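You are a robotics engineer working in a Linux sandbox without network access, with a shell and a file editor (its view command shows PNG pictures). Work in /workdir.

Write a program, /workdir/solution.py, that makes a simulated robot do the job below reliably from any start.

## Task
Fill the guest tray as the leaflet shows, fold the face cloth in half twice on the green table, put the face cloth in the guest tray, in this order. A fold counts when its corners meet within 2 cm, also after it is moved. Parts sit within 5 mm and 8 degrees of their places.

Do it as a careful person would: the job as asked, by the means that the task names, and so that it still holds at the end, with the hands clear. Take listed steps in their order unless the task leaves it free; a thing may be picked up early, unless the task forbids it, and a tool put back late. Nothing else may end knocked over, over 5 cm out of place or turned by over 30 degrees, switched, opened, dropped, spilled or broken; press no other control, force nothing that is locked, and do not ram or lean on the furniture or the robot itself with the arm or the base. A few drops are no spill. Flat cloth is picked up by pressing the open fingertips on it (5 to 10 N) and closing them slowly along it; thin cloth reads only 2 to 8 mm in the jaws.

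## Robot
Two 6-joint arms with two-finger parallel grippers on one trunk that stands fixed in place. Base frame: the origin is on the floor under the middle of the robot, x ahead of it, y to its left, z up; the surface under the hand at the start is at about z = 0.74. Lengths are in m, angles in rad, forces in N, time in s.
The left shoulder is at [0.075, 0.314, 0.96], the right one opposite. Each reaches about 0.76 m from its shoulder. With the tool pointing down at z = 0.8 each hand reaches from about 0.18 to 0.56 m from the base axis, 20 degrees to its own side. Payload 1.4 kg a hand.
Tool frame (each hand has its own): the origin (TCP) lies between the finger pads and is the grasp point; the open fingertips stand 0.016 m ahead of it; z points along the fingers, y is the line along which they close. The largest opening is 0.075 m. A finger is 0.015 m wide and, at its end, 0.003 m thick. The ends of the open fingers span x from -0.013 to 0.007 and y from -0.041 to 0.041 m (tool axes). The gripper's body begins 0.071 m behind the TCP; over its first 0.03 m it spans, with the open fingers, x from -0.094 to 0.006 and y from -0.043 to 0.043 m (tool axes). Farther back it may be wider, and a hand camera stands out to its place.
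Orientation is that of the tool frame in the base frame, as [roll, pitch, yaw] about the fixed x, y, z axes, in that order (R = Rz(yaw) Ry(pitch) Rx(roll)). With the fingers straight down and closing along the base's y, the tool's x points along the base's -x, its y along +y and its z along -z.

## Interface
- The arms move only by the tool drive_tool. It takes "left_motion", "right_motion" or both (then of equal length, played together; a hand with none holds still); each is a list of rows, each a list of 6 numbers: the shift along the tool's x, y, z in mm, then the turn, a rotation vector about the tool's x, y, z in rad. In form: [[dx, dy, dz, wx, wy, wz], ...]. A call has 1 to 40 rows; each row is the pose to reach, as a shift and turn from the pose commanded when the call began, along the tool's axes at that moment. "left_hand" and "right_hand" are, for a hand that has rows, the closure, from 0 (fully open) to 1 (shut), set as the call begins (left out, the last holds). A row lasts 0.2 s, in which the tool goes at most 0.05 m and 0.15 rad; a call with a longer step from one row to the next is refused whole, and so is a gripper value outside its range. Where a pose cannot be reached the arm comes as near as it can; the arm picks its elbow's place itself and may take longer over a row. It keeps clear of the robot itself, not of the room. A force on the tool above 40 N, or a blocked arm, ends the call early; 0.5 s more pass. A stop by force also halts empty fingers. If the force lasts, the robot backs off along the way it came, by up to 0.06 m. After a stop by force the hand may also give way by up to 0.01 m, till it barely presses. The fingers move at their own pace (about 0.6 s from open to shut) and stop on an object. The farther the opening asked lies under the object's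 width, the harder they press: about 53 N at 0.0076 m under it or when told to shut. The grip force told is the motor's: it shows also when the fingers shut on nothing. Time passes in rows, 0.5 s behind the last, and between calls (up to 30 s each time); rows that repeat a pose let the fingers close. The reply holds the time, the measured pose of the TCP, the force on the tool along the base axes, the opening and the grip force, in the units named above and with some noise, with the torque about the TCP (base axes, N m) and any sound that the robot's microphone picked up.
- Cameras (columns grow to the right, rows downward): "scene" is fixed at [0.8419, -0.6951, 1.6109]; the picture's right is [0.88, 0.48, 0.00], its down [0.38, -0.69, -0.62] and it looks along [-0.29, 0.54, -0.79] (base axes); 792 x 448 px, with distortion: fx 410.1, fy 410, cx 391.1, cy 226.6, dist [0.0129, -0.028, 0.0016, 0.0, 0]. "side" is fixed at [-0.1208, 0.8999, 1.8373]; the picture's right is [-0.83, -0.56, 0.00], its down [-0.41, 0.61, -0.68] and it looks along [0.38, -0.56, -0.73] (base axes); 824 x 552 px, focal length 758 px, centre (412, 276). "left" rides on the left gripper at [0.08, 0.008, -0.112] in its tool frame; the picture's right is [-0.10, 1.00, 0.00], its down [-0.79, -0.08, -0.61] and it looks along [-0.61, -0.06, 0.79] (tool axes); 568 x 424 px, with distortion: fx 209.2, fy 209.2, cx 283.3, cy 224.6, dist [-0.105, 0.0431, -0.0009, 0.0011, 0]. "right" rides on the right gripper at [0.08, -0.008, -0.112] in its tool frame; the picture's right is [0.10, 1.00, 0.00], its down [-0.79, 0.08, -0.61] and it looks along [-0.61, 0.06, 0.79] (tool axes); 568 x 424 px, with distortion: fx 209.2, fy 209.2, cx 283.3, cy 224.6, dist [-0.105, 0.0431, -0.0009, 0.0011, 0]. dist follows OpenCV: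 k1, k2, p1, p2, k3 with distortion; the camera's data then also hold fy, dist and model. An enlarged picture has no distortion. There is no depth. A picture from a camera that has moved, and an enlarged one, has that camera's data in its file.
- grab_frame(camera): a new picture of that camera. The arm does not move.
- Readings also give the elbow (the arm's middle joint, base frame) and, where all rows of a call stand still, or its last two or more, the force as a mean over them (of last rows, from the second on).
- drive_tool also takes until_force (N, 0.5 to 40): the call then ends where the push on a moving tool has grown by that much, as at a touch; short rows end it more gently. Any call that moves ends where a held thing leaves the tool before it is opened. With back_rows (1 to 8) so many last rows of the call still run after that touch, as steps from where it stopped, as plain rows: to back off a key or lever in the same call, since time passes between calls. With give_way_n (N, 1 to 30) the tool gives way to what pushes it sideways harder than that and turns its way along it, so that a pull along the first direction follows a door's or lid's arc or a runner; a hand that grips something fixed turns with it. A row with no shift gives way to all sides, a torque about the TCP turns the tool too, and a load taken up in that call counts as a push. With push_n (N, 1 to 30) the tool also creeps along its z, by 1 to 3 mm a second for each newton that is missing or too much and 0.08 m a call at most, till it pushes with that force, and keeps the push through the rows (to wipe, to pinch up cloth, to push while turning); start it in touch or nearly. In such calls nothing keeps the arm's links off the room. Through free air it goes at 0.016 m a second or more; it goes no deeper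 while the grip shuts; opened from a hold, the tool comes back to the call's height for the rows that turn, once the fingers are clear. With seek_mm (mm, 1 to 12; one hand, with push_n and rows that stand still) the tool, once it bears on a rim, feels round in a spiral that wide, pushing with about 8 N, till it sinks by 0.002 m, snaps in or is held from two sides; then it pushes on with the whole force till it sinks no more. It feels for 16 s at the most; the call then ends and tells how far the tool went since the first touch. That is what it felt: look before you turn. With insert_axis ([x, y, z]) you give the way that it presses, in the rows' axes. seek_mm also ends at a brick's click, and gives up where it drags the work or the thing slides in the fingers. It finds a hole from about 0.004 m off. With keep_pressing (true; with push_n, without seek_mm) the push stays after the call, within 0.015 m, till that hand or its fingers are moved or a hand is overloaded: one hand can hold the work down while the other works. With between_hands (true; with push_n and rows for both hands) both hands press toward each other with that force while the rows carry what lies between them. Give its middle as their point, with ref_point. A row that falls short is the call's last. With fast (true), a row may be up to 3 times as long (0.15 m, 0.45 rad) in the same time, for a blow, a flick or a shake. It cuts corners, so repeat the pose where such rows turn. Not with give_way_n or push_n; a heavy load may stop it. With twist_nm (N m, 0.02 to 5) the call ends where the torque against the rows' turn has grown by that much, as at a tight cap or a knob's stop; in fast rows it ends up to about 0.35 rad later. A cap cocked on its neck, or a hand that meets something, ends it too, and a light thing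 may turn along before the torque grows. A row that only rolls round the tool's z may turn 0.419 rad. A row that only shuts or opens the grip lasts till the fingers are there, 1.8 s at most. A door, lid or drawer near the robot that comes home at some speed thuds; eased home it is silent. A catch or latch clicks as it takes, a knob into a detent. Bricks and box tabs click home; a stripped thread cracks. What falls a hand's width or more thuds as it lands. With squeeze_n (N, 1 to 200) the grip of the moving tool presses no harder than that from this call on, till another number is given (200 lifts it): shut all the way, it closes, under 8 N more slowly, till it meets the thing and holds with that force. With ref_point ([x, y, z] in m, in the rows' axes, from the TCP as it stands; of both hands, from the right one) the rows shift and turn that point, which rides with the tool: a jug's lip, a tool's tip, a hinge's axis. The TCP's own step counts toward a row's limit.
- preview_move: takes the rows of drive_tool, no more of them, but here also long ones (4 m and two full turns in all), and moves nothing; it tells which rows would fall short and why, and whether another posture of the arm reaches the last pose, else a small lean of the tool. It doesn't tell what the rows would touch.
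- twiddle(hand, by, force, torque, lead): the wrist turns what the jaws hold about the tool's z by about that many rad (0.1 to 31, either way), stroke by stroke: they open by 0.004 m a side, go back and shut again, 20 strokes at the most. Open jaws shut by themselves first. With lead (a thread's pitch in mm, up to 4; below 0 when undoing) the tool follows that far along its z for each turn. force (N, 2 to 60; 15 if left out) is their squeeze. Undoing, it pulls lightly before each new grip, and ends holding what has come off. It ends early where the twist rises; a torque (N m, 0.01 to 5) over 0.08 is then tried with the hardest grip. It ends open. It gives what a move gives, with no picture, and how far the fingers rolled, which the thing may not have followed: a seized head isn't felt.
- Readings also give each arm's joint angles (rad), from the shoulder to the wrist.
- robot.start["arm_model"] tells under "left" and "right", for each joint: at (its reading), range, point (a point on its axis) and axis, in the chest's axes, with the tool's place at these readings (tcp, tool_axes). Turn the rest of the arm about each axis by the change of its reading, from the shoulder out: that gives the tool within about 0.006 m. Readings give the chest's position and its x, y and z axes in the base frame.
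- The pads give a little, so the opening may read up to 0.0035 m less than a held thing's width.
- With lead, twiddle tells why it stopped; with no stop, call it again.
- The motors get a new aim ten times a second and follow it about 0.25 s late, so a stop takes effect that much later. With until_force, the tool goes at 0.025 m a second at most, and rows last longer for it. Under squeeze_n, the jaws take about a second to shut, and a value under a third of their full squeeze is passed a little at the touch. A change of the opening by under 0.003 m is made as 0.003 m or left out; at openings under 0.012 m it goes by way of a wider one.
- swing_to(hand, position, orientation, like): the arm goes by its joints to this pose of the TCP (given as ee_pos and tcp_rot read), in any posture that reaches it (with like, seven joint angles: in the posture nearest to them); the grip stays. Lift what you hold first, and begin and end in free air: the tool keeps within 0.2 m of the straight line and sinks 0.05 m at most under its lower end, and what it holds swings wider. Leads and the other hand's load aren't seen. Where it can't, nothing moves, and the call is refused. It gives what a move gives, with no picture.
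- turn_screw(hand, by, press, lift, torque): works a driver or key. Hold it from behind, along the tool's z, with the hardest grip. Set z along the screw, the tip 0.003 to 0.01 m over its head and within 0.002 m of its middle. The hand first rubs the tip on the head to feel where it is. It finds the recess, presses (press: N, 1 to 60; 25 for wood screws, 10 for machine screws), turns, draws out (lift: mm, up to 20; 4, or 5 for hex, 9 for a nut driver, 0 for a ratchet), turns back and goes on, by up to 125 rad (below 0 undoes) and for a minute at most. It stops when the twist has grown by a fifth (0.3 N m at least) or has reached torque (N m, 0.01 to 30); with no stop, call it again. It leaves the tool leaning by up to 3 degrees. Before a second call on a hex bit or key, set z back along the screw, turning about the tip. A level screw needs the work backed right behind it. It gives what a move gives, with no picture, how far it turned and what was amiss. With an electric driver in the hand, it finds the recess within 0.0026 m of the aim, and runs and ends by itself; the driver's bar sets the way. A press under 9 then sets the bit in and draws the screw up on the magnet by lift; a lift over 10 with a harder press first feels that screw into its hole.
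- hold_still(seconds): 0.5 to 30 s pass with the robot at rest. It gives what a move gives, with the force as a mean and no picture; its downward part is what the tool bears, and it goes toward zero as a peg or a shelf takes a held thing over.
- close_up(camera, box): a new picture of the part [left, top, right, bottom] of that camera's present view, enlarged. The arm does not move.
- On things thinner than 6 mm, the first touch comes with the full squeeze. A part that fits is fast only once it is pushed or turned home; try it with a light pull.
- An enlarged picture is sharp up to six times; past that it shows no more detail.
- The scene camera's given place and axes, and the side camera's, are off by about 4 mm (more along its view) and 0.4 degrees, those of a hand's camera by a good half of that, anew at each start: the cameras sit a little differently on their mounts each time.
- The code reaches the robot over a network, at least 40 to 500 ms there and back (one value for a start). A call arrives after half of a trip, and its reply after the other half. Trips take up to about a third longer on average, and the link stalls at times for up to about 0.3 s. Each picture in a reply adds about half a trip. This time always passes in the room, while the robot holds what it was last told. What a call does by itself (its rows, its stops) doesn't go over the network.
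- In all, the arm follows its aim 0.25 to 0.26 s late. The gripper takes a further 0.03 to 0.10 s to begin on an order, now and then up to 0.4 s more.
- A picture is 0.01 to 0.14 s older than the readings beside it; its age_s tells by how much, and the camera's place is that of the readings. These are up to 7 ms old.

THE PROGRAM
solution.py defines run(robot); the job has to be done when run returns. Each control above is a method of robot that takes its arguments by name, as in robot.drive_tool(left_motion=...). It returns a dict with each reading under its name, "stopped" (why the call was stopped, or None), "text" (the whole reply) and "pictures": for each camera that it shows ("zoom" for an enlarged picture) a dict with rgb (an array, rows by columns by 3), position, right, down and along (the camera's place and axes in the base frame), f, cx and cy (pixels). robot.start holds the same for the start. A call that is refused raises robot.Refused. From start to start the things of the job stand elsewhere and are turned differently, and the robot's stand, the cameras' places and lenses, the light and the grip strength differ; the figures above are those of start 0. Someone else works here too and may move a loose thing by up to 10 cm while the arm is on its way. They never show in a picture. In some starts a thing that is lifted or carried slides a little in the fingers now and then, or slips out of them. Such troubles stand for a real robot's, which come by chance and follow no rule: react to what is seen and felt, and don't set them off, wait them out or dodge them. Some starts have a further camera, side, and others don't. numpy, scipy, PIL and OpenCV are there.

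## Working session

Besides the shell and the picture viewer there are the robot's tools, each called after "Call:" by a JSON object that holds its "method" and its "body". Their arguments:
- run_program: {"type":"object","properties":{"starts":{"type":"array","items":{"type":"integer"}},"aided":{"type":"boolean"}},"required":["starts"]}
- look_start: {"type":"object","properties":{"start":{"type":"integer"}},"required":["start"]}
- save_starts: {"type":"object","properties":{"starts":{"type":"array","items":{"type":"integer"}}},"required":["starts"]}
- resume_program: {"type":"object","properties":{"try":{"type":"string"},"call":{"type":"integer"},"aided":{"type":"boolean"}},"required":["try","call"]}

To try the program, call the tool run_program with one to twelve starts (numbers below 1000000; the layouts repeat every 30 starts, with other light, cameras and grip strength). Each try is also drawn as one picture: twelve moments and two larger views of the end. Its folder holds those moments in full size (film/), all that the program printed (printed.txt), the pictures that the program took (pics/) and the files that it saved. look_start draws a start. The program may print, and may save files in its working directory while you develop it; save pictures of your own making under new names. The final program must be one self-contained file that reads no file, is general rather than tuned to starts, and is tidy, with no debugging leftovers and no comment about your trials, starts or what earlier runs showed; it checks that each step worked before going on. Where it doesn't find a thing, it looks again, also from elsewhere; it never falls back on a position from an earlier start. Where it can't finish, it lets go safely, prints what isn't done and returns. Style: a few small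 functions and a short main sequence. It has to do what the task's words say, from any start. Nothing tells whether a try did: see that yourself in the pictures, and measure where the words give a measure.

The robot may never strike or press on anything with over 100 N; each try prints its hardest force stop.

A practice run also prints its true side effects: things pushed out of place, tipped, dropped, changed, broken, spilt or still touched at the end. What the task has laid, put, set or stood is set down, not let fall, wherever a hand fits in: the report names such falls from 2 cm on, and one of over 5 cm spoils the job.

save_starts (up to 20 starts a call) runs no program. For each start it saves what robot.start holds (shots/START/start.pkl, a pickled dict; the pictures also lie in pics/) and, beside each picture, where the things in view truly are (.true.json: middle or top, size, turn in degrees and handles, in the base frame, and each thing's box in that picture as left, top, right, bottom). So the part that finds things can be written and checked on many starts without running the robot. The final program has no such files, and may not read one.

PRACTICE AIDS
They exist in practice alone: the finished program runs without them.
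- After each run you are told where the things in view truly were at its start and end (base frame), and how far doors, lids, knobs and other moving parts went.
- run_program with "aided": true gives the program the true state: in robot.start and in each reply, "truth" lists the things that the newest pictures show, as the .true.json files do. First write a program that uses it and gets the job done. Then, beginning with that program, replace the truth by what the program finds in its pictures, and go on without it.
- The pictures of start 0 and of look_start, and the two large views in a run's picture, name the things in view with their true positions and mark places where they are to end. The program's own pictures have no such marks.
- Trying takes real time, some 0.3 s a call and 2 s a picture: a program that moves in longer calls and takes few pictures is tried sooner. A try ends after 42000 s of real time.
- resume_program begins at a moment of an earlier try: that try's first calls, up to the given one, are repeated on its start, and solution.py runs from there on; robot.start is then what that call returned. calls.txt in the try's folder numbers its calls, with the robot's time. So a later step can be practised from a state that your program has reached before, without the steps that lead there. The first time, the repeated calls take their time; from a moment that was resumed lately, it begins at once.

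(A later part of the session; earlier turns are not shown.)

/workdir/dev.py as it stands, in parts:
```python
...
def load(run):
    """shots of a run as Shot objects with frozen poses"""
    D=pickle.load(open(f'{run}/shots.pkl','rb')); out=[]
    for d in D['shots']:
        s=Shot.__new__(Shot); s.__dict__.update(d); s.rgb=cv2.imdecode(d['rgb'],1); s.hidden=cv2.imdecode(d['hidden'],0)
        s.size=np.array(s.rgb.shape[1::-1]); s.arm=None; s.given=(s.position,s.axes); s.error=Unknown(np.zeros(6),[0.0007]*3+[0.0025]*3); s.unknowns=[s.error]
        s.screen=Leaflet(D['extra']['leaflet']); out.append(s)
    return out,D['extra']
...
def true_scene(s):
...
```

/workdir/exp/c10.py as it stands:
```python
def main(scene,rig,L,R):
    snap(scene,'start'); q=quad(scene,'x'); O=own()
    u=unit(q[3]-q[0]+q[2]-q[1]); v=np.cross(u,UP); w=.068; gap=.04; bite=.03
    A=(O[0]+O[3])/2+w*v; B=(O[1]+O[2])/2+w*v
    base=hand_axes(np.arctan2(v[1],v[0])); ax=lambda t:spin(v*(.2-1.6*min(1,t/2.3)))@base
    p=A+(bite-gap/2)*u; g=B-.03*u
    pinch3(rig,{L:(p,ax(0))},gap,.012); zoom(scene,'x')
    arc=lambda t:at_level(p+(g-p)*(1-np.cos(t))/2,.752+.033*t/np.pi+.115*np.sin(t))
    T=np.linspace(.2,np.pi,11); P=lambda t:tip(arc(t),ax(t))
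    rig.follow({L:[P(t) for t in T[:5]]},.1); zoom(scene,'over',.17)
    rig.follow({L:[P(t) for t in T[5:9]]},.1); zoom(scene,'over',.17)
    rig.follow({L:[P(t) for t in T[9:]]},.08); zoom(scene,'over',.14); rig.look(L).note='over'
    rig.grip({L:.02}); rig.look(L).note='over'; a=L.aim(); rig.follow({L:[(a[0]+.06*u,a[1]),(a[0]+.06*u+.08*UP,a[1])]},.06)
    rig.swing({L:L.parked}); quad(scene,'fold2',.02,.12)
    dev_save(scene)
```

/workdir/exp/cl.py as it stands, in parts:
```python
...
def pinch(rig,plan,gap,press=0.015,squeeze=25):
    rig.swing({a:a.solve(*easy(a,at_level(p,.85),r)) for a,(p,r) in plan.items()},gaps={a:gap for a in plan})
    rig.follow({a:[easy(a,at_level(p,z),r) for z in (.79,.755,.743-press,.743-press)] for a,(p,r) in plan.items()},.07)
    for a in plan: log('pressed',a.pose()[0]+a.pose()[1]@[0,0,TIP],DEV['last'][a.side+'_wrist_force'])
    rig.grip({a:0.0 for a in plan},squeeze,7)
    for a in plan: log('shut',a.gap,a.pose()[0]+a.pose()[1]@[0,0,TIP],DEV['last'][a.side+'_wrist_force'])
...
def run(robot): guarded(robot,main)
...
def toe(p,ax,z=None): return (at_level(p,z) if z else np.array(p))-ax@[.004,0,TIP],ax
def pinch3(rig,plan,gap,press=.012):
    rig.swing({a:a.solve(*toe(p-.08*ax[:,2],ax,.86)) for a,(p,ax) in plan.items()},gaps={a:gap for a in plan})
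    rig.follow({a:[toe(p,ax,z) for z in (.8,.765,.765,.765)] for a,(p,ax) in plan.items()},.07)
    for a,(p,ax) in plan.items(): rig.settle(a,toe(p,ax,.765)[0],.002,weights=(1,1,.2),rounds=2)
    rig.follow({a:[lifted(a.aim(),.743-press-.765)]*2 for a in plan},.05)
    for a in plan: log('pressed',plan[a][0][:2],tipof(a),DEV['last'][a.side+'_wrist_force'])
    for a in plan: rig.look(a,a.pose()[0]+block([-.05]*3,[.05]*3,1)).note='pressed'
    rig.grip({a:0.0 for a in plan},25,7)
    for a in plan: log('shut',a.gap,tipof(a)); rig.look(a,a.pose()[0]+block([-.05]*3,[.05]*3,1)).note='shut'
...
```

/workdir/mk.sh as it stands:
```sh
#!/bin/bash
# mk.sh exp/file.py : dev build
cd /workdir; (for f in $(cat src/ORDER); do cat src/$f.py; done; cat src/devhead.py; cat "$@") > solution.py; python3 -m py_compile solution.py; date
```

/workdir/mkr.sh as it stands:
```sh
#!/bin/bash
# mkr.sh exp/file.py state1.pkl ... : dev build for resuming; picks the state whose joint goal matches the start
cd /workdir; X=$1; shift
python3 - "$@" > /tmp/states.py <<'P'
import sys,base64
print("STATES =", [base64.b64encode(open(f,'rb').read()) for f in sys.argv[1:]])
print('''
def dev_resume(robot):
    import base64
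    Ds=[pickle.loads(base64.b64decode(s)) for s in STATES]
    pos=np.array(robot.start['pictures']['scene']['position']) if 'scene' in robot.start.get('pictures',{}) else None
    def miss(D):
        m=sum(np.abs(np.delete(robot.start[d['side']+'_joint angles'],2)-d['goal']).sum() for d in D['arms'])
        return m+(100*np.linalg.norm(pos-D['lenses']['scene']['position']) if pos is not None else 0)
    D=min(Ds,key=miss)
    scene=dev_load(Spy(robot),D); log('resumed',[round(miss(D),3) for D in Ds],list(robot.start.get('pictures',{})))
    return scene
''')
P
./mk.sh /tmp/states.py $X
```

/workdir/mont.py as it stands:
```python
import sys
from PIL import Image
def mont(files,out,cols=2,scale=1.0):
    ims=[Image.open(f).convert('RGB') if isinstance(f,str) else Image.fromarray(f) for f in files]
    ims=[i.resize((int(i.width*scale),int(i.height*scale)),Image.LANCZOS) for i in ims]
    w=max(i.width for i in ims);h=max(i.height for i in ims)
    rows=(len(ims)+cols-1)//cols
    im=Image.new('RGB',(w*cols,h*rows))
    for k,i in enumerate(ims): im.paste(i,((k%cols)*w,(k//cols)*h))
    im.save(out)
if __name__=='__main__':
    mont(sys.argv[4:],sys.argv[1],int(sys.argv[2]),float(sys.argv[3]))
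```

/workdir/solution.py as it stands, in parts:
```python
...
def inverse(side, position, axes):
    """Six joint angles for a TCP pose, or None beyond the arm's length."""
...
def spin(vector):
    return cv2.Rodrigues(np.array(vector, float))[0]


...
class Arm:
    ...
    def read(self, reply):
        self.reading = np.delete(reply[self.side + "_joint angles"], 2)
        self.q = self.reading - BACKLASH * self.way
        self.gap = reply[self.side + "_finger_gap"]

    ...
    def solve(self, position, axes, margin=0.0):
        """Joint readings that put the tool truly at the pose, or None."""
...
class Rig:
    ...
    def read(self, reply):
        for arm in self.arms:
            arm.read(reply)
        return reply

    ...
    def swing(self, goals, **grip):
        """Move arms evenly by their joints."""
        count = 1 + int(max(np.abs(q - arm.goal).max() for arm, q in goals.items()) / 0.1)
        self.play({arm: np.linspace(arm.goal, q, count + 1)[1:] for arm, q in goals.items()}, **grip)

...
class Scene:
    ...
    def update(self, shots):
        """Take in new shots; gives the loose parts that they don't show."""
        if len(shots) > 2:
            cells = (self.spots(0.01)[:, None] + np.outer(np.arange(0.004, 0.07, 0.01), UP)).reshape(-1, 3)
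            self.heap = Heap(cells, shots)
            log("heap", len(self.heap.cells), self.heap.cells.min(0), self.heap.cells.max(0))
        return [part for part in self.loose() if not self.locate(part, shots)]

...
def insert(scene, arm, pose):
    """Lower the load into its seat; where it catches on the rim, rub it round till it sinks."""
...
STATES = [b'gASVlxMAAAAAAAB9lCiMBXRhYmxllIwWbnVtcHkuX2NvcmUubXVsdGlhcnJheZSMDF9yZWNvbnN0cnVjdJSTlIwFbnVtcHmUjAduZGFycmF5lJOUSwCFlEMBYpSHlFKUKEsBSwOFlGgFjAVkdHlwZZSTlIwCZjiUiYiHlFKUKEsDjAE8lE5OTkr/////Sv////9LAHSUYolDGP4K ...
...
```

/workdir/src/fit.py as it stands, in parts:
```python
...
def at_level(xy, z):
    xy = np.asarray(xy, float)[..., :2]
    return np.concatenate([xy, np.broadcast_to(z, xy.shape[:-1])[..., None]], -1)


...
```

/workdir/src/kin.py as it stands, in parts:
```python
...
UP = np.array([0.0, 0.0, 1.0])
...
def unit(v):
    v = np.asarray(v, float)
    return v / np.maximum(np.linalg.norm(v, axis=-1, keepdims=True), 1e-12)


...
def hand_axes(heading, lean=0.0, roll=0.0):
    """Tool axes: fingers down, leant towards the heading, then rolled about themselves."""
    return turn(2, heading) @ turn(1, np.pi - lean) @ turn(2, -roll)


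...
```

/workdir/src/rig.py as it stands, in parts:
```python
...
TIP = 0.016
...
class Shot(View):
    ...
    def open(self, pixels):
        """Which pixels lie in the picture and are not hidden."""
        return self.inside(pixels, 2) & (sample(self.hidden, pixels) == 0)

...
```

```bash
cd /workdir && cat src/stow.py exp/e5.py vw.py; cat exp/c3.py exp/c5.py exp/c6.py
```

```text
# ----------------------------------------------------------- filling the tray

PINCH = np.array([-0.002, 0.0, 0.01])
HOVER, SQUEEZE = 0.06, 14
LEANS = (0.05, -0.1, 0.2, -0.25, 0.35, 0.5, -0.45, 0.62, 0.72, 0.8, 0.86, 0.92)


def lifted(pose, height):
    return pose[0] + height * UP, pose[1]


def hold_at(part, lean):
    """The tool's pose in the part's frame for a grip with this lean."""
    axes = hand_axes(0, lean)
    return part.grip * UP - axes @ PINCH, axes


def jaws(part, spare):
    return min(2 * (part.radius + spare), OPENING)


def ease(arm, pose, margin=0.03):
    """How comfortably an arm reaches a pose and the air above it (0 at best), or None."""
    postures = [arm.solve(*lifted(pose, height), margin) for height in (-0.005, HOVER)]
    if any(q is None for q in postures):
        return None
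    spare = np.minimum(postures - arm.limits[:, 0], arm.limits[:, 1] - postures).min(0)
    return -np.sum(ramp(spare, np.array([0.2, 0.2, 0.6, 0.2, 0.3, 0.3]), 0) ** 2) - 0.02 * postures[0][5] ** 2


def crowding(scene, arm, pose, part, gap, leeway=0.0):
    """How close a hand comes to other things on its way down to a pose; infinite if it meets them."""
    room = np.min([scene.room(arm, arm.solve(*lifted(pose, height)), gap, part)[:, :3] for height in (0.006, 0.03, HOVER)], 0)
    room[0, 2] -= 0.006
    return np.sum(ramp(room, 0.015, 0) ** 2) if room.min() > -leeway else np.inf


def best_approach(scene, arm, part, hold, origin, gap):
    """The rating and the tool's pose of the best heading for a hold on a part that stands at origin."""
    turns = [turn(2, arm.bearing(origin) + angle) for angle in np.radians(np.arange(-135, 136, 15))]
    poses = [(origin + axes @ hold[0], axes @ hold[1]) for axes in turns]
    rated = sorted([(e, pose) for pose in poses if (e := ease(arm, pose)) is not None], key=first, reverse=True)
    best = -np.inf, None
    for rating, pose in rated:
        if rating > best[0]:
            best = max(best, (rating - crowding(scene, arm, pose, part, gap), pose), key=first)
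    return best


def release_point(scene, part):
    """The lowest that a part's foot goes into its seat with the fingertips still over the rim."""
    seat, depth = scene.seat(part)
    return seat + max(depth + 0.009 - part.grip, 0) * UP


def seating(scene, arm, part, hold):
    """The best approach to the part's seat; only a fairly upright hand sees into it."""
    if not -0.35 < np.arctan2(hold[1][0, 2], -hold[1][2, 2]) < 0.6:
        return -np.inf, None
    return best_approach(scene, arm, part, hold, release_point(scene, part), jaws(part, 0.005))


def seatings(scene, part):
    """The rating of each arm and lean that can seat the part."""
    ratings = {(arm, lean): seating(scene, arm, part, hold_at(part, lean))[0] - 4 * (lean - 0.05) ** 2
               for arm in scene.rig.arms for lean in LEANS}
    return {key: rating for key, rating in ratings.items() if rating > -np.inf}


def plan_pick(scene, part):
    """The arm and the tool's pose to pick a part, if possible so that it can go straight to its seat."""
    onward = seatings(scene, part)
    by_relay = max(onward.values(), default=0) - 1.0
    options = []
    for arm, lean in itertools.product(scene.rig.arms, LEANS):
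        rating, pose = best_approach(scene, arm, part, hold_at(part, lean), part.pose()[0], jaws(part, 0.009))
        options.append((rating - lean ** 2 + max(onward.get((arm, lean), by_relay), by_relay), arm, pose))
    rating, arm, pose = max(options, key=first)
    log("pick", part.name, arm.side, rating, by_relay)
    return arm, pose


def plan_relay(scene, arm, part):
    """The tool's pose to stand a held part where it can be taken anew for its seat."""
    onward = seatings(scene, part)
    taker = max(onward, key=onward.get)[0] if onward else scene.rig.right
    spots = scene.spots(0.02, 0.04)
    free = np.min(scene.clearances(spots + 0.01 * UP, part)[1:], 0) - part.radius
    free[scene.tray.covers(spots)] = 0
    merit = -3 * ramp(free, 0.05, 0) ** 2 - 100 * (free < 0.015)
    for reacher in (arm, taker):
        merit -= ((np.linalg.norm((spots - reacher.base)[:, :2], axis=1) - 0.38) / 0.15) ** 4
    options = []
    for spot, score in peaks(spots, merit, 8, 0.05):
        rating, pose = best_approach(scene, arm, part, arm.hold, spot, jaws(part, 0.009))
        if pose and score > -100:
            ways = [best_approach(scene, a, part, hold_at(part, lean), spot, jaws(part, 0.009))[0] + onward[a, lean]
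                    for a, lean in onward if a is taker]
            options.append((rating + max(ways + [-20]) + 0.2 * score, pose))
    if not options:
        raise Trouble(f"there is no room to stand the {part.name}")
    log("relay", max(options, key=first)[0], max(options, key=first)[1][0])
    return max(options, key=first)[1]


def hold_of(part, tool):
    """The tool's pose in the frame of a part that its jaws have centred."""
    origin, axes = part.pose()
    pinched, axis = (part.world(part.grip * UP) - tool[0]) @ tool[1] * [1, 0, 1], unit(axes[:, 2] @ tool[1] * [1, 0, 1])
    frame = np.array([np.cross([0, 1, 0], axis), [0, 1, 0], axis])
    return frame @ (part.grip * axis - pinched), frame


def holding(arm):
    """Whether the jaws still stand at the width of their load."""
    if arm.load and not -0.006 < arm.gap - 2 * arm.load.radius < 0.004:
        arm.load = None
    return arm.load is not None


def close_look(scene, arm, *points):
    return scene.rig.look(arm, np.concatenate([point + block([-0.04] * 3, [0.04] * 3, 1) for point in points]))


def pick(scene, arm, part, pose):
    """Look at a part from just above it, grip it and lift it."""
    rig, gap, planned = scene.rig, jaws(part, 0.009), part.pose()[0]
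    travel(scene, arm, arm.solve(*lifted(pose, HOVER)), gap)
    if part in scene.update([rig.look(arm)]) or np.linalg.norm(part.pose()[0] - planned) > 0.025:
        raise Trouble(f"the {part.name} is not where it was")
    part.put(*part.pose(), (0.01, 0.01, 0.002, 0.003, 0.003, 1e-4))
    share = fit_part(part, [close_look(scene, arm, part.middle())], 0.004)
    pose = pose[0] + part.pose()[0] - planned, pose[1]
    log("close", part.name, share, (part.pose()[0] - planned) * 1000)
    if ease(arm, pose, 0) is None or crowding(scene, arm, lifted(pose, 0.003), part, gap, 0.002) == np.inf:
        raise Trouble(f"there is no room at the {part.name}")
    rig.follow({arm: [lifted(pose, 0.6 * HOVER), lifted(pose, 0.006), lifted(pose, 0.002), pose, pose]}, 0.07)
    rig.settle(arm, pose[0], 0.0025, rounds=2)
    rig.grip({arm: 0.0}, SQUEEZE, 6)
    arm.load, arm.hold = part, hold_of(part, arm.pose())
    log("gripped", arm.gap, arm.hold[0])
    if holding(arm):
        rig.follow({arm: [lifted(pose, 0.01), lifted(pose, HOVER)]}, 0.08)
    if not holding(arm):
        raise Trouble(f"the {part.name} is not in the fingers")


def inspect_load(arm, shot, doubt):
    """Measure how a part sits in the fingers."""
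    part = arm.load
    part.put(*carried(arm.pose(), arm.hold), np.array([1, 1, 1, 15, 15, 0.01]) * doubt)
    share = fit_part(part, [shot], 0.004)
    log("load", part.name, share, part.place.value * 1000, "true", dev_true(part))
    if share > 0.25:
        arm.hold = hold_of(part, arm.pose())
    else:
        part.put(*carried(arm.pose(), arm.hold))


def upright_at(arm, foot, tool=None):
    """The tool's pose that has the load upright with its foot at a point."""
    position, axes = tool or arm.pose()
    origin, frame = arm.load.pose()
    righting = spin(np.cross(frame[:, 2], UP))
    return foot + righting @ (position - origin), righting @ axes


def let_go(scene, arm, spare):
    part, arm.load = arm.load, None
    scene.rig.grip({arm: jaws(part, spare)})
    scene.rig.follow({arm: [lifted(arm.aim(), 0.01), lifted(arm.aim(), HOVER)]}, 0.07)


def stand(scene, arm, pose):
    """Stand the load on the table."""
    rig, part, foot = scene.rig, arm.load, carried(pose, arm.hold)[0]
    travel(scene, arm, arm.solve(*lifted(pose, HOVER)))
    inspect_load(arm, close_look(scene, arm, arm.pose()[0]), 0.002)
    pose = upright_at(arm, foot)
    rig.follow({arm: [lifted(pose, height) for height in (0.03, 0.008, 0.004, 0.001, -0.002, -0.003)]}, 0.07)
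    log("stood", (arm.pose()[0] - pose[0]) * 1000)
    part.put(foot, np.eye(3))
    let_go(scene, arm, 0.011)


def sight_seat(scene, arm, doubt):
    """Measure the load and its seat in one picture; the tool's pose that has the foot level with the seat's rim."""
    part = arm.load
    shot = close_look(scene, arm, arm.pose()[0], *(scene.seat(part)[0] + at_level(ring(0.035, 6), 0.0)))
    inspect_load(arm, shot, doubt)
    shot.hide(part.world(part.corners))
    before = shot.pose()
    if not scene.follow_tray([shot]):
        raise Trouble("the tray is not where it was")
    if part.name == "soap":
        log("dish", fit_part(scene.parts[0], [shot], 0.002), scene.parts[0].place.value * 1000)
    seat, depth = scene.seat(part)
    after = shot.pose()
    return upright_at(arm, before[0] + before[1] @ after[1].T @ (seat + depth * UP - after[0]))


def insert(scene, arm, pose):
    """Lower the load into its seat; where it catches on the rim, rub it round till it sinks."""
    rig, part = scene.rig, arm.load
    travel(scene, arm, arm.solve(*lifted(pose, HOVER)))
    rim = sight_seat(scene, arm, 0.002)
    sink = scene.seat(part)[0][2] + scene.seat(part)[1] - release_point(scene, part)[2] + 0.002
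    for _ in range(4):
        rig.follow({arm: [lifted(rim, height) for height in (0.02, 0.012, 0.008, 0.007, 0.007, 0.007)]}, 0.06)
        rim = sight_seat(scene, arm, 0.001)
        log("height", (arm.pose()[0] - rim[0]) * 1000)
        foot = rim[0] - rim[1] @ arm.pose()[1].T @ (arm.pose()[0] - part.pose()[0])
        rig.settle(arm, arm.pose()[0] + 0.88 * (foot - part.pose()[0]), 0.0006, (3, 4), (1, 1, 0))
        above, height = arm.aim(), arm.aim()[0][2] - rim[0][2]
        log("true offset", dev_offset(scene, part))
        rig.follow({arm: [lifted(above, -height - sink)] * 2}, 0.015)
        log("sunk", (rim[0] - arm.pose()[0]) * 1000, "true offset", dev_offset(scene, part))
        if rim[0][2] - arm.pose()[0][2] < 0.004:
            turns = np.linspace(0, 1, 30)
            circles = at_level(np.resize(ring(0.004, 10), (30, 2)) * (0.3 + 0.7 * turns[:, None]), -height - sink)
            rig.follow({arm: [(above[0] + offset, above[1]) for offset in [*circles, circles[0] * UP]]})
            log("rubbed", (rim[0] - arm.pose()[0]) * 1000, "true offset", dev_offset(scene, part))
        if rim[0][2] - arm.pose()[0][2] > 0.004:
            part.put(scene.seat(part)[0], np.eye(3))
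            let_go(scene, arm, 0.005)
            return
    raise Trouble(f"the {part.name} does not go into its place")


def is_seated(scene, arm, part):
    """Look whether a part sits level in its seat."""
    shot = close_look(scene, arm, *(part.middle() + at_level(ring(0.03, 6), 0.0)))
    scene.follow_tray([shot])
    part.put(scene.seat(part)[0], np.eye(3), (0.002, 0.002, 0.001, 0.02, 0.02, 1e-4))
    share = fit_part(part, [shot], 0.003)
    log("seated", part.name, share, part.place.value * 1000, "true offset", dev_offset(scene, part))
    return share > 0.25 and np.linalg.norm(part.place.value[:3]) < 0.004 and np.linalg.norm(part.place.value[3:]) < 0.1


def back_off(scene):
    """After a trouble: let empty fingers open, and raise the hands off the table."""
    scene.rig.rest()
    for arm in scene.rig.arms:
        low = TABLE_Z + 0.09 - arm.aim()[0][2]
        if not holding(arm) and low > 0:
            scene.rig.grip({arm: arm.gap + 0.014})
        if low > 0 and arm.solve(*lifted(arm.aim(), low)) is not None:
            scene.rig.follow({arm: [lifted(arm.aim(), low)]}, 0.07)


def take_stock(scene, shots):
    """Find the tray, the cloth and the loose parts, from all lookouts if need be."""
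    found, missing = scene.find_tray_again(shots), scene.update(shots)
    if missing or not found:
        shots = look_round(scene, range(len(LOOKOUTS)))
        found, missing = scene.find_tray_again(shots), scene.update(shots)
    log("stock", found, [part.name for part in missing])
    for part in missing:
        part.frame = None
    if not found:
        raise Trouble("the tray is not found")


def move_on(scene, part):
    """Take a part one step on: into its seat, or to where the hand for that can take it."""
    arm = next((arm for arm in scene.rig.arms if arm.load), None)
    if not arm:
        if not part.frame:
            raise Trouble(f"the {part.name} is not found")
        arm, pose = plan_pick(scene, part)
        if not pose:
            raise Trouble(f"the {part.name} is out of reach")
        make_way(scene, arm)
        pick(scene, arm, part, pose)
    pose = seating(scene, arm, part, arm.hold)[1]
    if not pose:
        return stand(scene, arm, plan_relay(scene, arm, part))
    insert(scene, arm, pose)
    part.stowed = is_seated(scene, arm, part)
    if not part.stowed:
        raise Trouble(f"the {part.name} does not sit in its place")


def stow(scene, part):
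    """Put a part in its place, looking round anew after each trouble."""
    troubles = []
    for _ in range(12):
        try:
            move_on(scene, part)
        except Trouble as trouble:
            log("TROUBLE", trouble)
            troubles.append(trouble)
            back_off(scene)
            take_stock(scene, look_round(scene))
        if part.stowed:
            return
        if len(troubles) > 5:
            raise troubles[-1]
    raise Trouble(f"the {part.name} does not get to its place")
def run(robot):
    rig=Rig(Spy(robot))
    try:
        table,tray,leaflet,shots=survey(rig)
        scene=Scene(rig,table,tray,leaflet)
        for s in shots: s.screen=leaflet
        take_stock(scene,[scene.overview(),shots[2],shots[4],shots[9],shots[11],shots[17]])
        for part in scene.parts: stow(scene,part)
        make_way(scene,None)
        dev_save(scene)
    except Exception:
        log(traceback.format_exc()); print(traceback.format_exc()[-200:])
    finally:
        dump(dict(table=table.place.value,tray=tray.place.value,leaflet=leaflet.place.value))
exec(open('/workdir/dev.py').read())
run,cols,W=sys.argv[1],int(sys.argv[2]),int(sys.argv[3]); S,X=load('runs/'+run)
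keys=sys.argv[4:]; ims=[]
for i,s in enumerate(S):
    if not keys or str(i) in keys or s.note in keys:
        im=cv2.resize(s.rgb,(W,int(W*.62)),interpolation=cv2.INTER_AREA); cv2.putText(im,f'{i} {s.note}',(4,14),0,.45,(255,255,255)); ims.append(im)
sheet(ims,cols=cols)
def main(scene,rig,L,R):
    snap(scene,'start'); O=own()
    plan={}
    for a,p,d in ((R,np.array([.275,.058,0]),[.1,1]),(L,O[2]+.012*unit([-1,.45,0]),[-1,.45])):
        plan[a]=(p,roll_for(a,p,d))
    pinch(rig,plan,.045)
    rig.follow({a:[easy(a,at_level(p,z),r) for z in (.78,.9,1.0,1.07)] for a,(p,r) in plan.items()},.12); rig.rest(); snap(scene,'both')
    ends={a:np.array([.62,.16+SIDES[a.side]*.12,1.07]) for a in plan}
    rolls={L:roll_for(L,ends[L],[1,-.3]),R:roll_for(R,ends[R],[1,.3])}
    log('rolls',[plan[a][1] for a in (L,R)],rolls[L],rolls[R])
    rig.follow({a:[easy(a,ends[a],0,.5)]*2 for a in plan},.1); rig.rest(); snap(scene,'wide')
    rig.follow({a:[easy(a,[x,.16+SIDES[a.side]*.25/2,z]) for x,z in ((.69,1.05),(.62,.99),(.53,.91))] for a in plan},.08); snap(scene,'half')
    rig.follow({a:[easy(a,[x,.16+SIDES[a.side]*.25/2,z]) for x,z in ((.44,.83),(.37,.76),(.345,.75))] for a in plan},.08); snap(scene,'laid')
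    rig.grip({L:.03,R:.03}); rig.follow({a:[lifted(a.aim(),.04)] for a in plan},.1);  rig.follow({a:[easy(a,a.aim()[0]+.1*UP)] for a in plan},.1)
    rig.swing({R:R.parked,L:L.parked}); zoom(scene,'flat'); dev_save(scene)
def main(scene,rig,L,R):
    snap(scene,'start')
    iron(rig,R,[.368,.03],[-1,-.2])
    zoom(scene,'flat'); dev_save(scene,'flat.pkl')
    O=own(); C=O.mean(0); plan={}; gap=.03; bite=.022
    for a,i in ((R,0),(L,1)):
        d=unit((C-O[i])*[1,1,0]); plan[a]=(O[i]+(bite-gap/2)*d,d)
    plan=pinch2(rig,plan,gap); r={a:rollof(a) for a in plan}
    aimat=lambda O:{a:O[i]+bite*unit(C-O[i]) for a,i in ((R,3),(L,2))}
    goal=aimat(O)
    r2={a:wrap(-SIDES[a.side]*np.pi/2-a.bearing(goal[a])) for a in plan}
    arc=lambda a,t:at_level(plan[a][0]+(goal[a]-plan[a][0])*(1-np.cos(t))/2,.755+.13*np.sin(t))
    T=np.linspace(.6,np.pi,10); P=lambda a,t:easy(a,arc(a,t),r[a]+(r2[a]-r[a])*t/np.pi)
    rig.follow({a:[tip(arc(a,.3),ax)]+[P(a,t) for t in T[:4]] for a,(p,ax) in plan.items()},.08); zoom(scene,'over')
    rig.follow({a:[P(a,t) for t in T[4:8]] for a in plan},.08); zoom(scene,'over'); goal=aimat(own())
    rig.follow({a:[P(a,t) for t in T[8:]] for a in plan},.08); rig.rest(); zoom(scene,'over')
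    rig.grip({a:.04 for a in plan}); zoom(scene,'over')
    release(rig,plan,.04); zoom(scene,'fold1')
    dev_save(scene)
def main(scene,rig,L,R):
    snap(scene,'start')
    O=own(); plan={}; gap=.03; bite=.022; D={R:unit([1,1,0]),L:unit([1,-1,0])}
    for a,i in ((R,0),(L,1)): plan[a]=(O[i]+(bite-gap/2)*D[a],D[a])
    plan=pinch2(rig,plan,gap); snap(scene,'x'); O1=own()
    off={a:tipof(a)-O[i] for a,i in ((R,0),(L,1))}
    aimat=lambda O:{a:O[i]+bite*D[a] for a,i in ((R,3),(L,2))}
    goal=aimat(O); X=np.array([1.,0,0])
    rig.follow({a:[tip(p+.01*X,ax,.775),tip(goal[a]+.03*X,ax,.83),tip(goal[a]+.08*X,ax,.865),tip(goal[a]+.03*X,ax,.82),tip(goal[a]+.01*X,ax,.79)] for a,(p,ax) in plan.items()},.08); zoom(scene,'over'); goal=aimat(own())
    for a in plan: rig.look(a).note='over'
    rig.follow({a:[tip(goal[a],ax,.76),tip(goal[a],ax,.75),tip(goal[a],ax,.75)] for a,(p,ax) in plan.items()},.06); zoom(scene,'x')
    release(rig,plan,.04); zoom(scene,'fold1'); dev_save(scene,'fold1.pkl')
    O=own(); A,B=(O[1]+O[2])/2,(O[0]+O[3])/2; u=unit((B-A)*[1,1,0]); v=np.cross(UP,u)
    gap=.04; bite=.03; p=A+.06*v+(bite-gap/2)*u; g=B+.06*v-.03*u
    plan=pinch2(rig,{L:(p,u)},gap); ax=plan[L][1]
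    arc=lambda t:at_level(p+(g-p)*(1-np.cos(t))/2,.755+.012*t/np.pi+.125*np.sin(t))
    P=lambda t:tip(arc(t),spin(v*.8*t/np.pi)@ax)
    T=np.linspace(.3,np.pi,11)
    rig.follow({L:[P(t) for t in T[:5]]},.08); zoom(scene,'over')
    rig.follow({L:[P(t) for t in T[5:9]]},.08); zoom(scene,'over')
    rig.follow({L:[P(t) for t in T[9:]]},.08); zoom(scene,'over'); rig.look(L).note='over'
    rig.grip({L:.03}); q,ax=L.aim(); rig.follow({L:[(q-.06*ax[:,2],ax)]},.06); release(rig,[L]); zoom(scene,'fold2',.12)
    dev_save(scene)
```

```bash
cd /workdir && cat dev.py && cat runs/023_start0/log.txt | cut -c1-300 | head -8 && python3 - <<'E'
import pickle
D=pickle.load(open('runs/022_start0/shots.pkl','rb'))
for t in D['shots'][-1]['truth']:
    if 'cloth' in t['name']: print(t)
D=pickle.load(open('runs/023_start0/shots.pkl','rb'))
for t in D['shots'][-1]['truth']:
    if 'cloth' in t['name']: print(t)
E
```

```text
import pickle,glob,json,sys,time
for f in open('/workdir/src/ORDER').read().split(): exec(compile(open(f'/workdir/src/{f}.py').read(),f'/workdir/src/{f}.py','exec'))
exec(open('/workdir/src/devhead.py').read())
sys.path.insert(0,'/workdir')
from mont import mont
np.set_printoptions(precision=4,suppress=True,linewidth=200)
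def joints(o,side): return np.delete(np.array(o[side+'_joint angles']),2)
def truth(s):
    T={}
    for k in (s%30,s%30+30):
      for f in glob.glob(f'/workdir/shots/{k}/pics/*.true.json'):
        for t in json.load(open(f))['things']:
            n=t['name'].split()[-1]
            if 'cheese' in t['name']: continue
            if n=='tray' and 'top' in t: n='bay'
            T[{'tube':'balm'}.get(n,n)]=dict(t,c=np.array(t.get('centre',t.get('top'))))
    return T
class FakeRobot:
    class Refused(Exception): pass
    def __init__(s,k): s.start=pickle.load(open(f'/workdir/shots/{k}/start.pkl','rb'))
    def swing_to(s,**k): return s.start
    def grab_frame(s,camera): return s.start
    def close_up(s,camera,box): return dict(pictures=dict(zoom=s.start['pictures'][camera]))
def load(run):
    """shots of a run as Shot objects with frozen poses"""
    D=pickle.load(open(f'{run}/shots.pkl','rb')); out=[]
    for d in D['shots']:
        s=Shot.__new__(Shot); s.__dict__.update(d); s.rgb=cv2.imdecode(d['rgb'],1); s.hidden=cv2.imdecode(d['hidden'],0)
        s.size=np.array(s.rgb.shape[1::-1]); s.arm=None; s.given=(s.position,s.axes); s.error=Unknown(np.zeros(6),[0.0007]*3+[0.0025]*3); s.unknowns=[s.error]
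        s.screen=Leaflet(D['extra']['leaflet']); out.append(s)
    return out,D['extra']
def ready(s):
    s.smooth=cv2.GaussianBlur(s.rgb.astype(np.float32),(0,0),0.8); return s
def dots(im,shot,P,col,r=0):
    for u in shot.project(P).reshape(-1,2):
        if shot.inside(u): cv2.circle(im,(int(round(u[0])),int(round(u[1]))),r,col,-1)
def overlay(shot,bodies,hid=True):
    im=shot.rgb.copy()
    if hid: im[cv2.morphologyEx(shot.hidden,cv2.MORPH_GRADIENT,np.ones((2,2)))>0]=(255,0,255)
    for b in bodies:
        o,R=b.pose()
        if hasattr(b,'outlines'):
            for P,_,_ in b.outlines((shot.position-o)@R): dots(im,shot,P@R.T+o,(0,255,255))
        else: dots(im,shot,b.corners(),(0,0,255),2)
    return im
def show(p,u,Z=300):
    m=Match(u,p,3); r=.04*u.scale(p.middle()); c=u.project(p.middle()); k=Z/2/r
    im=cv2.warpAffine(u.rgb,np.array([[k,0,Z/2-k*c[0]],[0,k,Z/2-k*c[1]]]),(Z,Z),flags=cv2.INTER_CUBIC)
    for Q,_,_ in p.outlines(p.local(u.position)):
        for v in (u.project(p.world(Q))-c)*k+Z/2: cv2.circle(im,tuple(v.round().astype(int)),1,(255,0,255),-1)
    for v in (m.pixels-c)*k+Z/2: cv2.circle(im,tuple(v.round().astype(int)),1,(0,255,255),-1)
    return im
def sheet(ims,name='v/s.png',cols=6):
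    ims=list(ims); ims+=[ims[0]*0]*(-len(ims)%cols)
    cv2.imwrite(name,np.vstack([np.hstack(ims[i:i+cols]) for i in range(0,len(ims),cols)])[:,:,::-1])

def true_scene(s):
    rig=Rig(FakeRobot(s)); T=truth(s)
    for a in rig.arms: a.parked=a.goal=a.q=parking_posture(rig,a)
    T.setdefault('leaflet',dict(c=T['table']['c']+[.23,-.1,0],yaw=-90))
    yaw=lambda n:np.radians(T[n]['yaw'])
    sc=Scene(rig,Table([*T['table']['c'][:2],0]),Tray([*T['tray']['c'][:2],yaw('tray')]),Leaflet([*T['leaflet']['c'][:2],(yaw('leaflet')+np.pi/4)%(np.pi/2)-np.pi/4])); rig.screen=sc.leaflet
    for p in sc.parts: p.put(at_level(T[p.name]['c'],TABLE_Z),np.eye(3))
    h=sc.heap=Heap.__new__(Heap); C=np.array(T['cloth']['corners']+T['cloth']['own_corners'])[:,:2].astype(np.float32); H=cv2.convexHull(C)
    h.cells=np.array([[*g[:2],z] for g in sc.spots(.01) for d in [cv2.pointPolygonTest(H,tuple(g[:2]),True)+.015] if d>0 for z in np.arange(.744,min(T['cloth']['top_z'],.76+d),.01)]); h.tree=cKDTree(h.cells)
    return sc
[c293 t0 p-1] resumed [0.052] [zoom]
[c294 t0 p0] start [[[315, 18, 13], [339, 295, 19], [339, 301, 6], [317, 14, 3]], 0.5, 0.759] [[[0.259, 0.357, 1.06], 0.0397], [[0.255, -0.364, 1.067], 0.0403]]
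[c295 t0 p1] x [[[315, 18, 13], [339, 295, 19], [339, 301, 6], [317, 14, 3]], 0.5, 0.759] [[[0.259, 0.357, 1.06], 0.0397], [[0.255, -0.364, 1.067], 0.0403]]
[c295 t0 p1] quad [[311.0, 6.0], [461.0, -11.0], [480.0, 291.0], [330.0, 304.0]]
[c295 t0 p1] Traceback (most recent call last):
  File "solution.py", line 1571, in guarded
    try: f(scene,scene.rig,*scene.rig.arms)
         ~^^^^^^^^^^^^^^^^^^^^^^^^^^^^^^^^^
{'name': 'face cloth', 'centre': [0.379, 0.1, 0.755], 'corners': [[0.462, 0.045, 0.748], [0.425, 0.185, 0.757], [0.305, 0.148, 0.743], [0.35, 0.011, 0.745]], 'top_z': 0.789, 'own_corners': [[0.308, 0.15, 0.751], [0.353, 0.159, 0.787], [0.353, 0.161, 0.775], [0.305, 0.148, 0.743]], 'lies_open': 0.22}
{'name': 'face cloth', 'centre': [0.394, 0.152, 0.746], 'corners': [[0.481, 0.292, 0.752], [0.339, 0.301, 0.746], [0.317, 0.014, 0.743], [0.46, 0.0, 0.746]], 'top_z': 0.759, 'own_corners': [[0.315, 0.018, 0.753], [0.339, 0.295, 0.759], [0.339, 0.301, 0.746], [0.317, 0.014, 0.743]], 'lies_open': 0.5}
```

```bash
cd /workdir && cat > dry.py <<'E'
"""dry.py RUN SHOT: run a resume build of solution.py with a purely kinematic robot that always shows one picture"""
import sys,os,pickle,base64
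D=pickle.load(open(f'/workdir/runs/{sys.argv[1]}/shots.pkl','rb'))['shots'][int(sys.argv[2])]
exec(compile(open('/workdir/solution.py').read(),'/workdir/solution.py','exec'))
os.makedirs('/tmp/dry',exist_ok=True); os.chdir('/tmp/dry')
S=pickle.loads(base64.b64decode(STATES[0]))
class Dry:
    class Refused(Exception): pass
    def __init__(s):
        s.p={d['side']:d['sent'] for d in S['arms']}; s.g={k:.04 for k in s.p}; s.t=0; s.start=s.rep()
    def rep(s):
        pic=dict(rgb=cv2.imdecode(D['rgb'],1),position=D['position'],right=D['axes'][:,0],down=D['axes'][:,1],along=D['axes'][:,2],f=D['focal'][0],cx=D['centre'][0]+.5,cy=D['centre'][1]+.5)
        o=dict(t=s.t,text='t:',stopped=None,truth=D['truth'],pictures={k:pic for k in ('zoom','left','right')})
        for k,p in s.p.items(): o.update({k+'_joint angles':np.insert(inverse(k,*p),2,0),k+'_finger_gap':max(s.g[k],.004),k+'_wrist_force':[0,0,0],k+'_torque':[0,0,0]})
        return o
    def drive_tool(s,**k):
        for a in s.p:
            if a+'_motion' in k:
                r=np.array(k[a+'_motion'][-1]); p,R=s.p[a]; s.p[a]=(p+R@r[:3]/1000,R@spin(r[3:])); n=len(k[a+'_motion'])
            if a+'_hand' in k: s.g[a]=.075*(1-k[a+'_hand'])
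        s.t+=.2*n+.5; return s.rep()
    def grab_frame(s,camera): o=s.rep(); o['pictures'][camera]=o['pictures']['zoom']; return o
    def __getattr__(s,n): return lambda **k:s.rep()
run(Dry()); print(''.join(l[:200] for l in open('log.txt').readlines()[-int(sys.argv[3]) if len(sys.argv)>3 else -2:]))
E
python3 - <<'E'
import re
s=open('exp/cl.py').read()
s=s.replace("rig.swing({a:a.solve(*toe(p-.08*ax[:,2],ax,.86)) for a,(p,ax) in plan.items()},gaps={a:gap for a in plan})","rig.swing({a:a.solve(*toe(p,ax,.79))-[0,.2,0,0,0,0] for a,(p,ax) in plan.items()},gaps={a:gap for a in plan})").replace("for z in (.8,.765,.765,.765)","for z in (.79,.765,.765,.765)")
open('exp/cl.py','w').write(s)
E
./mkr.sh "exp/cl.py exp/c10.py" runs/019_start0/fold1.pkl && python3 dry.py 023_start0 1 12; python3 - <<'E'
exec(open('/workdir/dev.py').read())
sc=true_scene(0); print(sc.rig.left.limits.T)
print(pickle.load(open('runs/019_start0/fold1.pkl','rb'))['arms'][0]['offsets'])
E
```

```text
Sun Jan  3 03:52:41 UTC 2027
1); zoom(scene,'over',.17)
    ~~~~~~~~~~^^^^^^^^^^^^^^^^^^^^^^^^^^^^^^^
  File "/workdir/solution.py", line 347, in follow
    raise Trouble("a pose is out of reach")
Trouble: a pose is out of reach

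[c306 t15 p5] Traceback (most recent call last):
  File "/workdir/solution.py", line 1571, in guarded
    try: f(scene,scene.rig,*scene.rig.arms)
         ~^^^^^^^^^^^^^^^^^^^^^^^^^^^^^^^^^
  File "/workdir/solution.py", line 1652, in main
    rig.follow({L:[P(t) for t in T[5:9]]},.1); zoom(scene,'over',.17)
    ~~~~~~~~~~^^^^^^^^^^^^^^^^^^^^^^^^^^^^^^^
  File "/workdir/solution.py", line 347, in follow
    raise Trouble("a pose is out of reach")
Trouble: a pose is out of reach

[c306 t15 p5] real time 0 cpu 1

[[-2.5531 -1.5059  0.3602 -1.5059  0.0649 -2.0295]
 [ 2.9894  2.0295  3.0243  1.5059  3.0767  2.0295]]
[-0.01    0.0122  0.0026  0.0411 -0.0274 -0.0173]
```

```bash
cd /workdir && python3 - <<'E'
exec(open('/workdir/dev.py').read())
np.set_printoptions(precision=2)
u=unit([.065,1,0]); v=np.cross(u,UP); p=np.array([.385,.02,0]); g=np.array([.405,.265,0])
arc=lambda t:at_level(p+(g-p)*(1-np.cos(t))/2,.752+.033*t/np.pi+.115*np.sin(t))
for lean in (0,.4,.8):
  base=hand_axes(np.arctan2(v[1],v[0]),lean); ax=lambda t:spin(v*(.2-1.6*min(1,t/2.3)))@base
  for t in np.linspace(0,np.pi,7): print(lean,round(t,1),inverse('left',arc(t)-ax(t)@[0,0,TIP],ax(t)))
E
```

```text
0 0.0 [0.72 1.1  1.03 1.14 1.73 0.66]
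0 0.5 [0.57 0.74 1.42 0.9  1.43 0.51]
0 1.0 [0.33 0.54 1.65 0.8  1.06 0.3 ]
0 1.6 [ 0.05  0.57  1.69  0.9   0.68 -0.03]
0 2.1 [-0.18  0.92  1.43  1.44  0.4  -0.69]
0 2.6 [-0.3   1.28  1.1   1.88  0.4  -1.16]
0 3.1 [-0.34  1.47  0.93  1.9   0.44 -1.19]
0.4 0.0 [0.82 0.79 1.61 0.57 1.98 0.68]
0.4 0.5 [0.66 0.44 1.93 0.35 1.66 0.61]
0.4 1.0 [0.38 0.21 2.16 0.2  1.25 0.53]
0.4 1.6 [0.04 0.21 2.26 0.09 0.76 0.42]
0.4 2.1 [-0.25  0.49  2.19  0.12  0.31  0.23]
0.4 2.6 [-0.39  0.83  1.88  0.72  0.16 -0.36]
0.4 3.1 [-0.43  1.06  1.71  0.87  0.18 -0.58]
0.8 0.0 [ 0.94  0.67  2.03 -0.03  2.26  0.61]
0.8 0.5 [ 0.79  0.32  2.31 -0.21  1.97  0.64]
0.8 1.0 [ 0.51  0.05  2.55 -0.39  1.56  0.68]
0.8 1.6 [ 0.11  0.04  2.7  -0.65  1.04  0.76]
0.8 2.1 [-0.24  0.44  2.71 -1.17  0.56  0.98]
0.8 2.6 [-0.41  0.81  2.59 -1.47  0.35  1.12]
0.8 3.1 [-0.46  1.05  2.46 -1.53  0.3   1.06]
```

```bash
cd /workdir && sed -i 's/base=hand_axes(np.arctan2(v\[1\],v\[0\]))/base=hand_axes(np.arctan2(v[1],v[0]),.3)/' exp/c10.py && ./mkr.sh "exp/cl.py exp/c10.py" runs/019_start0/fold1.pkl && python3 dry.py 023_start0 1 3
```

```text
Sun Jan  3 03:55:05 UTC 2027
        ~~~~~~~~~~^^^^^^^^^^^^^^^^^^^^^^^^^^^^^^^^^^^^^^^^^^^^^^^^^^^^^^
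  File "/workdir/solution.py", line 347, in follow
    raise Trouble("a pose is out of reach")
Trouble: a pose is out of reach

Trouble: a pose is out of reach

[c313 t20 p9] real time 1 cpu 1
```

```bash
cd /workdir && sed -i 's/rig.follow({L:\[(a\[0\]+.06\*u,a\[1\]),(a\[0\]+.06\*u+.08\*UP,a\[1\])\]},.06)/rig.follow({L:[(a[0]+.04*u,a[1]),(a[0]+.04*u+.08*UP,ax(1.6))]},.06)/' exp/c10.py && ./mkr.sh "exp/cl.py exp/c10.py" runs/019_start0/fold1.pkl && python3 dry.py 023_start0 1 3
```

```text
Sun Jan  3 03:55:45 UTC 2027
[c316 t26 p10] quad [[315.0, -10.0], [464.0, -27.0], [482.0, 271.0], [334.0, 283.0]]
[c316 t26 p10] SAVED state.pkl 316
[c316 t26 p10] real time 1 cpu 2
```

Call:
{"method": "resume_program", "body": {"try": "019_start0", "call": 293, "aided": true}}

```text
start 0: the program ran to its end; ended at 574 s after 20 calls; force stops 0; side effects: guest cloth is still touched; picture: runs/024_start0/film.png
truly, at the start (base frame, m): guest tray middle [0.494, -0.181, 0.753], turned 104.0 degrees; round soap dish middle [0.315, 0.438, 0.751], turned 122.0 degrees; round honey soap middle [0.547, 0.342, 0.754], turned -68.0 degrees; hand salve pot middle [0.645, 0.225, 0.761], turned -125.0 degrees; votive candle middle [0.38, 0.326, 0.765], turned -129.0 degrees; lip balm tube middle [0.373, 0.241, 0.773], turned -109.0 degrees; face cloth middle [0.483, 0.064, 0.763], its own corners [[0.505, 0.058, 0.743], [0.509, -0.043, 0.747], [0.458, 0.081, 0.798], [0.541, 0.178, 0.743]], 24% lying open; green table top [0.61, 0.05, 0.74], turned -90.0 degrees; guest tray top [0.545, -0.169, 0.746], turned 104.0 degrees
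truly, at the end (base frame, m): guest tray middle [0.494, -0.181, 0.753], turned 104.0 degrees; round soap dish middle [0.412, -0.264, 0.757], turned -18.0 degrees; round honey soap middle [0.413, -0.264, 0.766], turned -157.0 degrees; hand salve pot middle [0.368, -0.19, 0.767], turned -153.0 degrees; votive candle middle [0.397, -0.129, 0.771], turned 158.0 degrees; lip balm tube middle [0.425, -0.19, 0.779], turned 177.0 degrees; face cloth middle [0.403, 0.227, 0.755], its own corners [[0.378, 0.316, 0.745], [0.337, 0.289, 0.758], [0.336, 0.293, 0.744], [0.358, 0.305, 0.759]], 26% lying open; green table top [0.61, 0.05, 0.74], turned -90.0 degrees; guest tray top [0.545, -0.169, 0.746], turned 104.0 degrees; cheese press leaflet middle [0.69, 0.309, 0.533], turned 0.0 degrees
 1637, in play
    _play(self,paths,*a,**k)
    ~~~~~^^^^^^^^^^^^^^^^^^^
  File "solution.py", line 340, in play
    raise Trouble("the move was cut short")
<run_path>.Trouble: the move was cut short
```

```bash
cd /workdir && grep -v '^ ' runs/024_start0/log.txt | cut -c1-260 | head -24; python3 vw.py 024_start0 3 440 2 3 5 6 7 8
```

```text
[c293 t0 p-1] resumed [0.052] [zoom]
[c294 t0 p0] start [[[315, 18, 13], [339, 295, 19], [339, 301, 6], [317, 14, 3]], 0.5, 0.759] [[[0.259, 0.357, 1.06], 0.0397], [[0.255, -0.364, 1.067], 0.0403]]
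[c295 t0 p1] x [[[315, 18, 13], [339, 295, 19], [339, 301, 6], [317, 14, 3]], 0.5, 0.759] [[[0.259, 0.357, 1.06], 0.0397], [[0.255, -0.364, 1.067], 0.0403]]
[c295 t0 p1] quad [[311.0, 6.0], [461.0, -11.0], [480.0, 291.0], [330.0, 304.0]]
[c297 t550 p1] miss [1.4269, 0.3646, 0.0102]
[c298 t552 p1] pressed [0.3845, 0.0218] [0.3857, 0.0211, 0.7453] [-0.9, 1.1, 8.6]
[c300 t556 p2] shut 0.0093 [0.3898, 0.0233, 0.7441]
[c302 t556 p4] x [[[323, 6, 24], [337, 287, 20], [336, 293, 7], [327, -2, 3]], 0.49, 0.768] [[[0.385, 0.02, 0.759], 0.0093], [[0.255, -0.364, 1.067], 0.0403]]
[c304 t560 p5] over [[[330, 153, 149], [337, 287, 20], [337, 293, 6], [328, 106, 151]], 0.32, 0.894] [[[0.389, 0.134, 0.885], 0.009], [[0.255, -0.364, 1.067], 0.0403]]
[c306 t563 p6] over [[[388, 291, 62], [337, 287, 20], [337, 293, 6], [349, 278, 95]], 0.24, 0.862] [[[0.4, 0.261, 0.841], 0.0084], [[0.255, -0.364, 1.067], 0.0403]]
[c307 t565 p6]   >> the left forearm leant on something, up to 5 N
[c308 t565 p7] over [[[392, 306, 19], [338, 288, 20], [336, 294, 5], [362, 297, 42]], 0.24, 0.813] [[[0.406, 0.279, 0.79], 0.0084], [[0.255, -0.364, 1.067], 0.0403]]
[c312 t573 p9]   >> the left forearm leant on something, up to 11 N
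[c312 t573 p9]   >> stops so far: 1
[c312 t573 p9]   >> stopped in row 5 (left hand): the arm was blocked (forearm on something outside); the commanded pose is now the measured one
[c312 t573 p9] STOPPED stopped in row 5 (left hand): the arm was blocked (forearm on something outside); the commanded pose is now the measured one []
[c313 t574 p9]   >> the left forearm leant on something, up to 5 N
[c313 t574 p9]   >> stops so far: 1
[c313 t574 p9] Traceback (most recent call last):
<run_path>.Trouble: the move was cut short

[c313 t574 p9] real time 91 cpu 1
```

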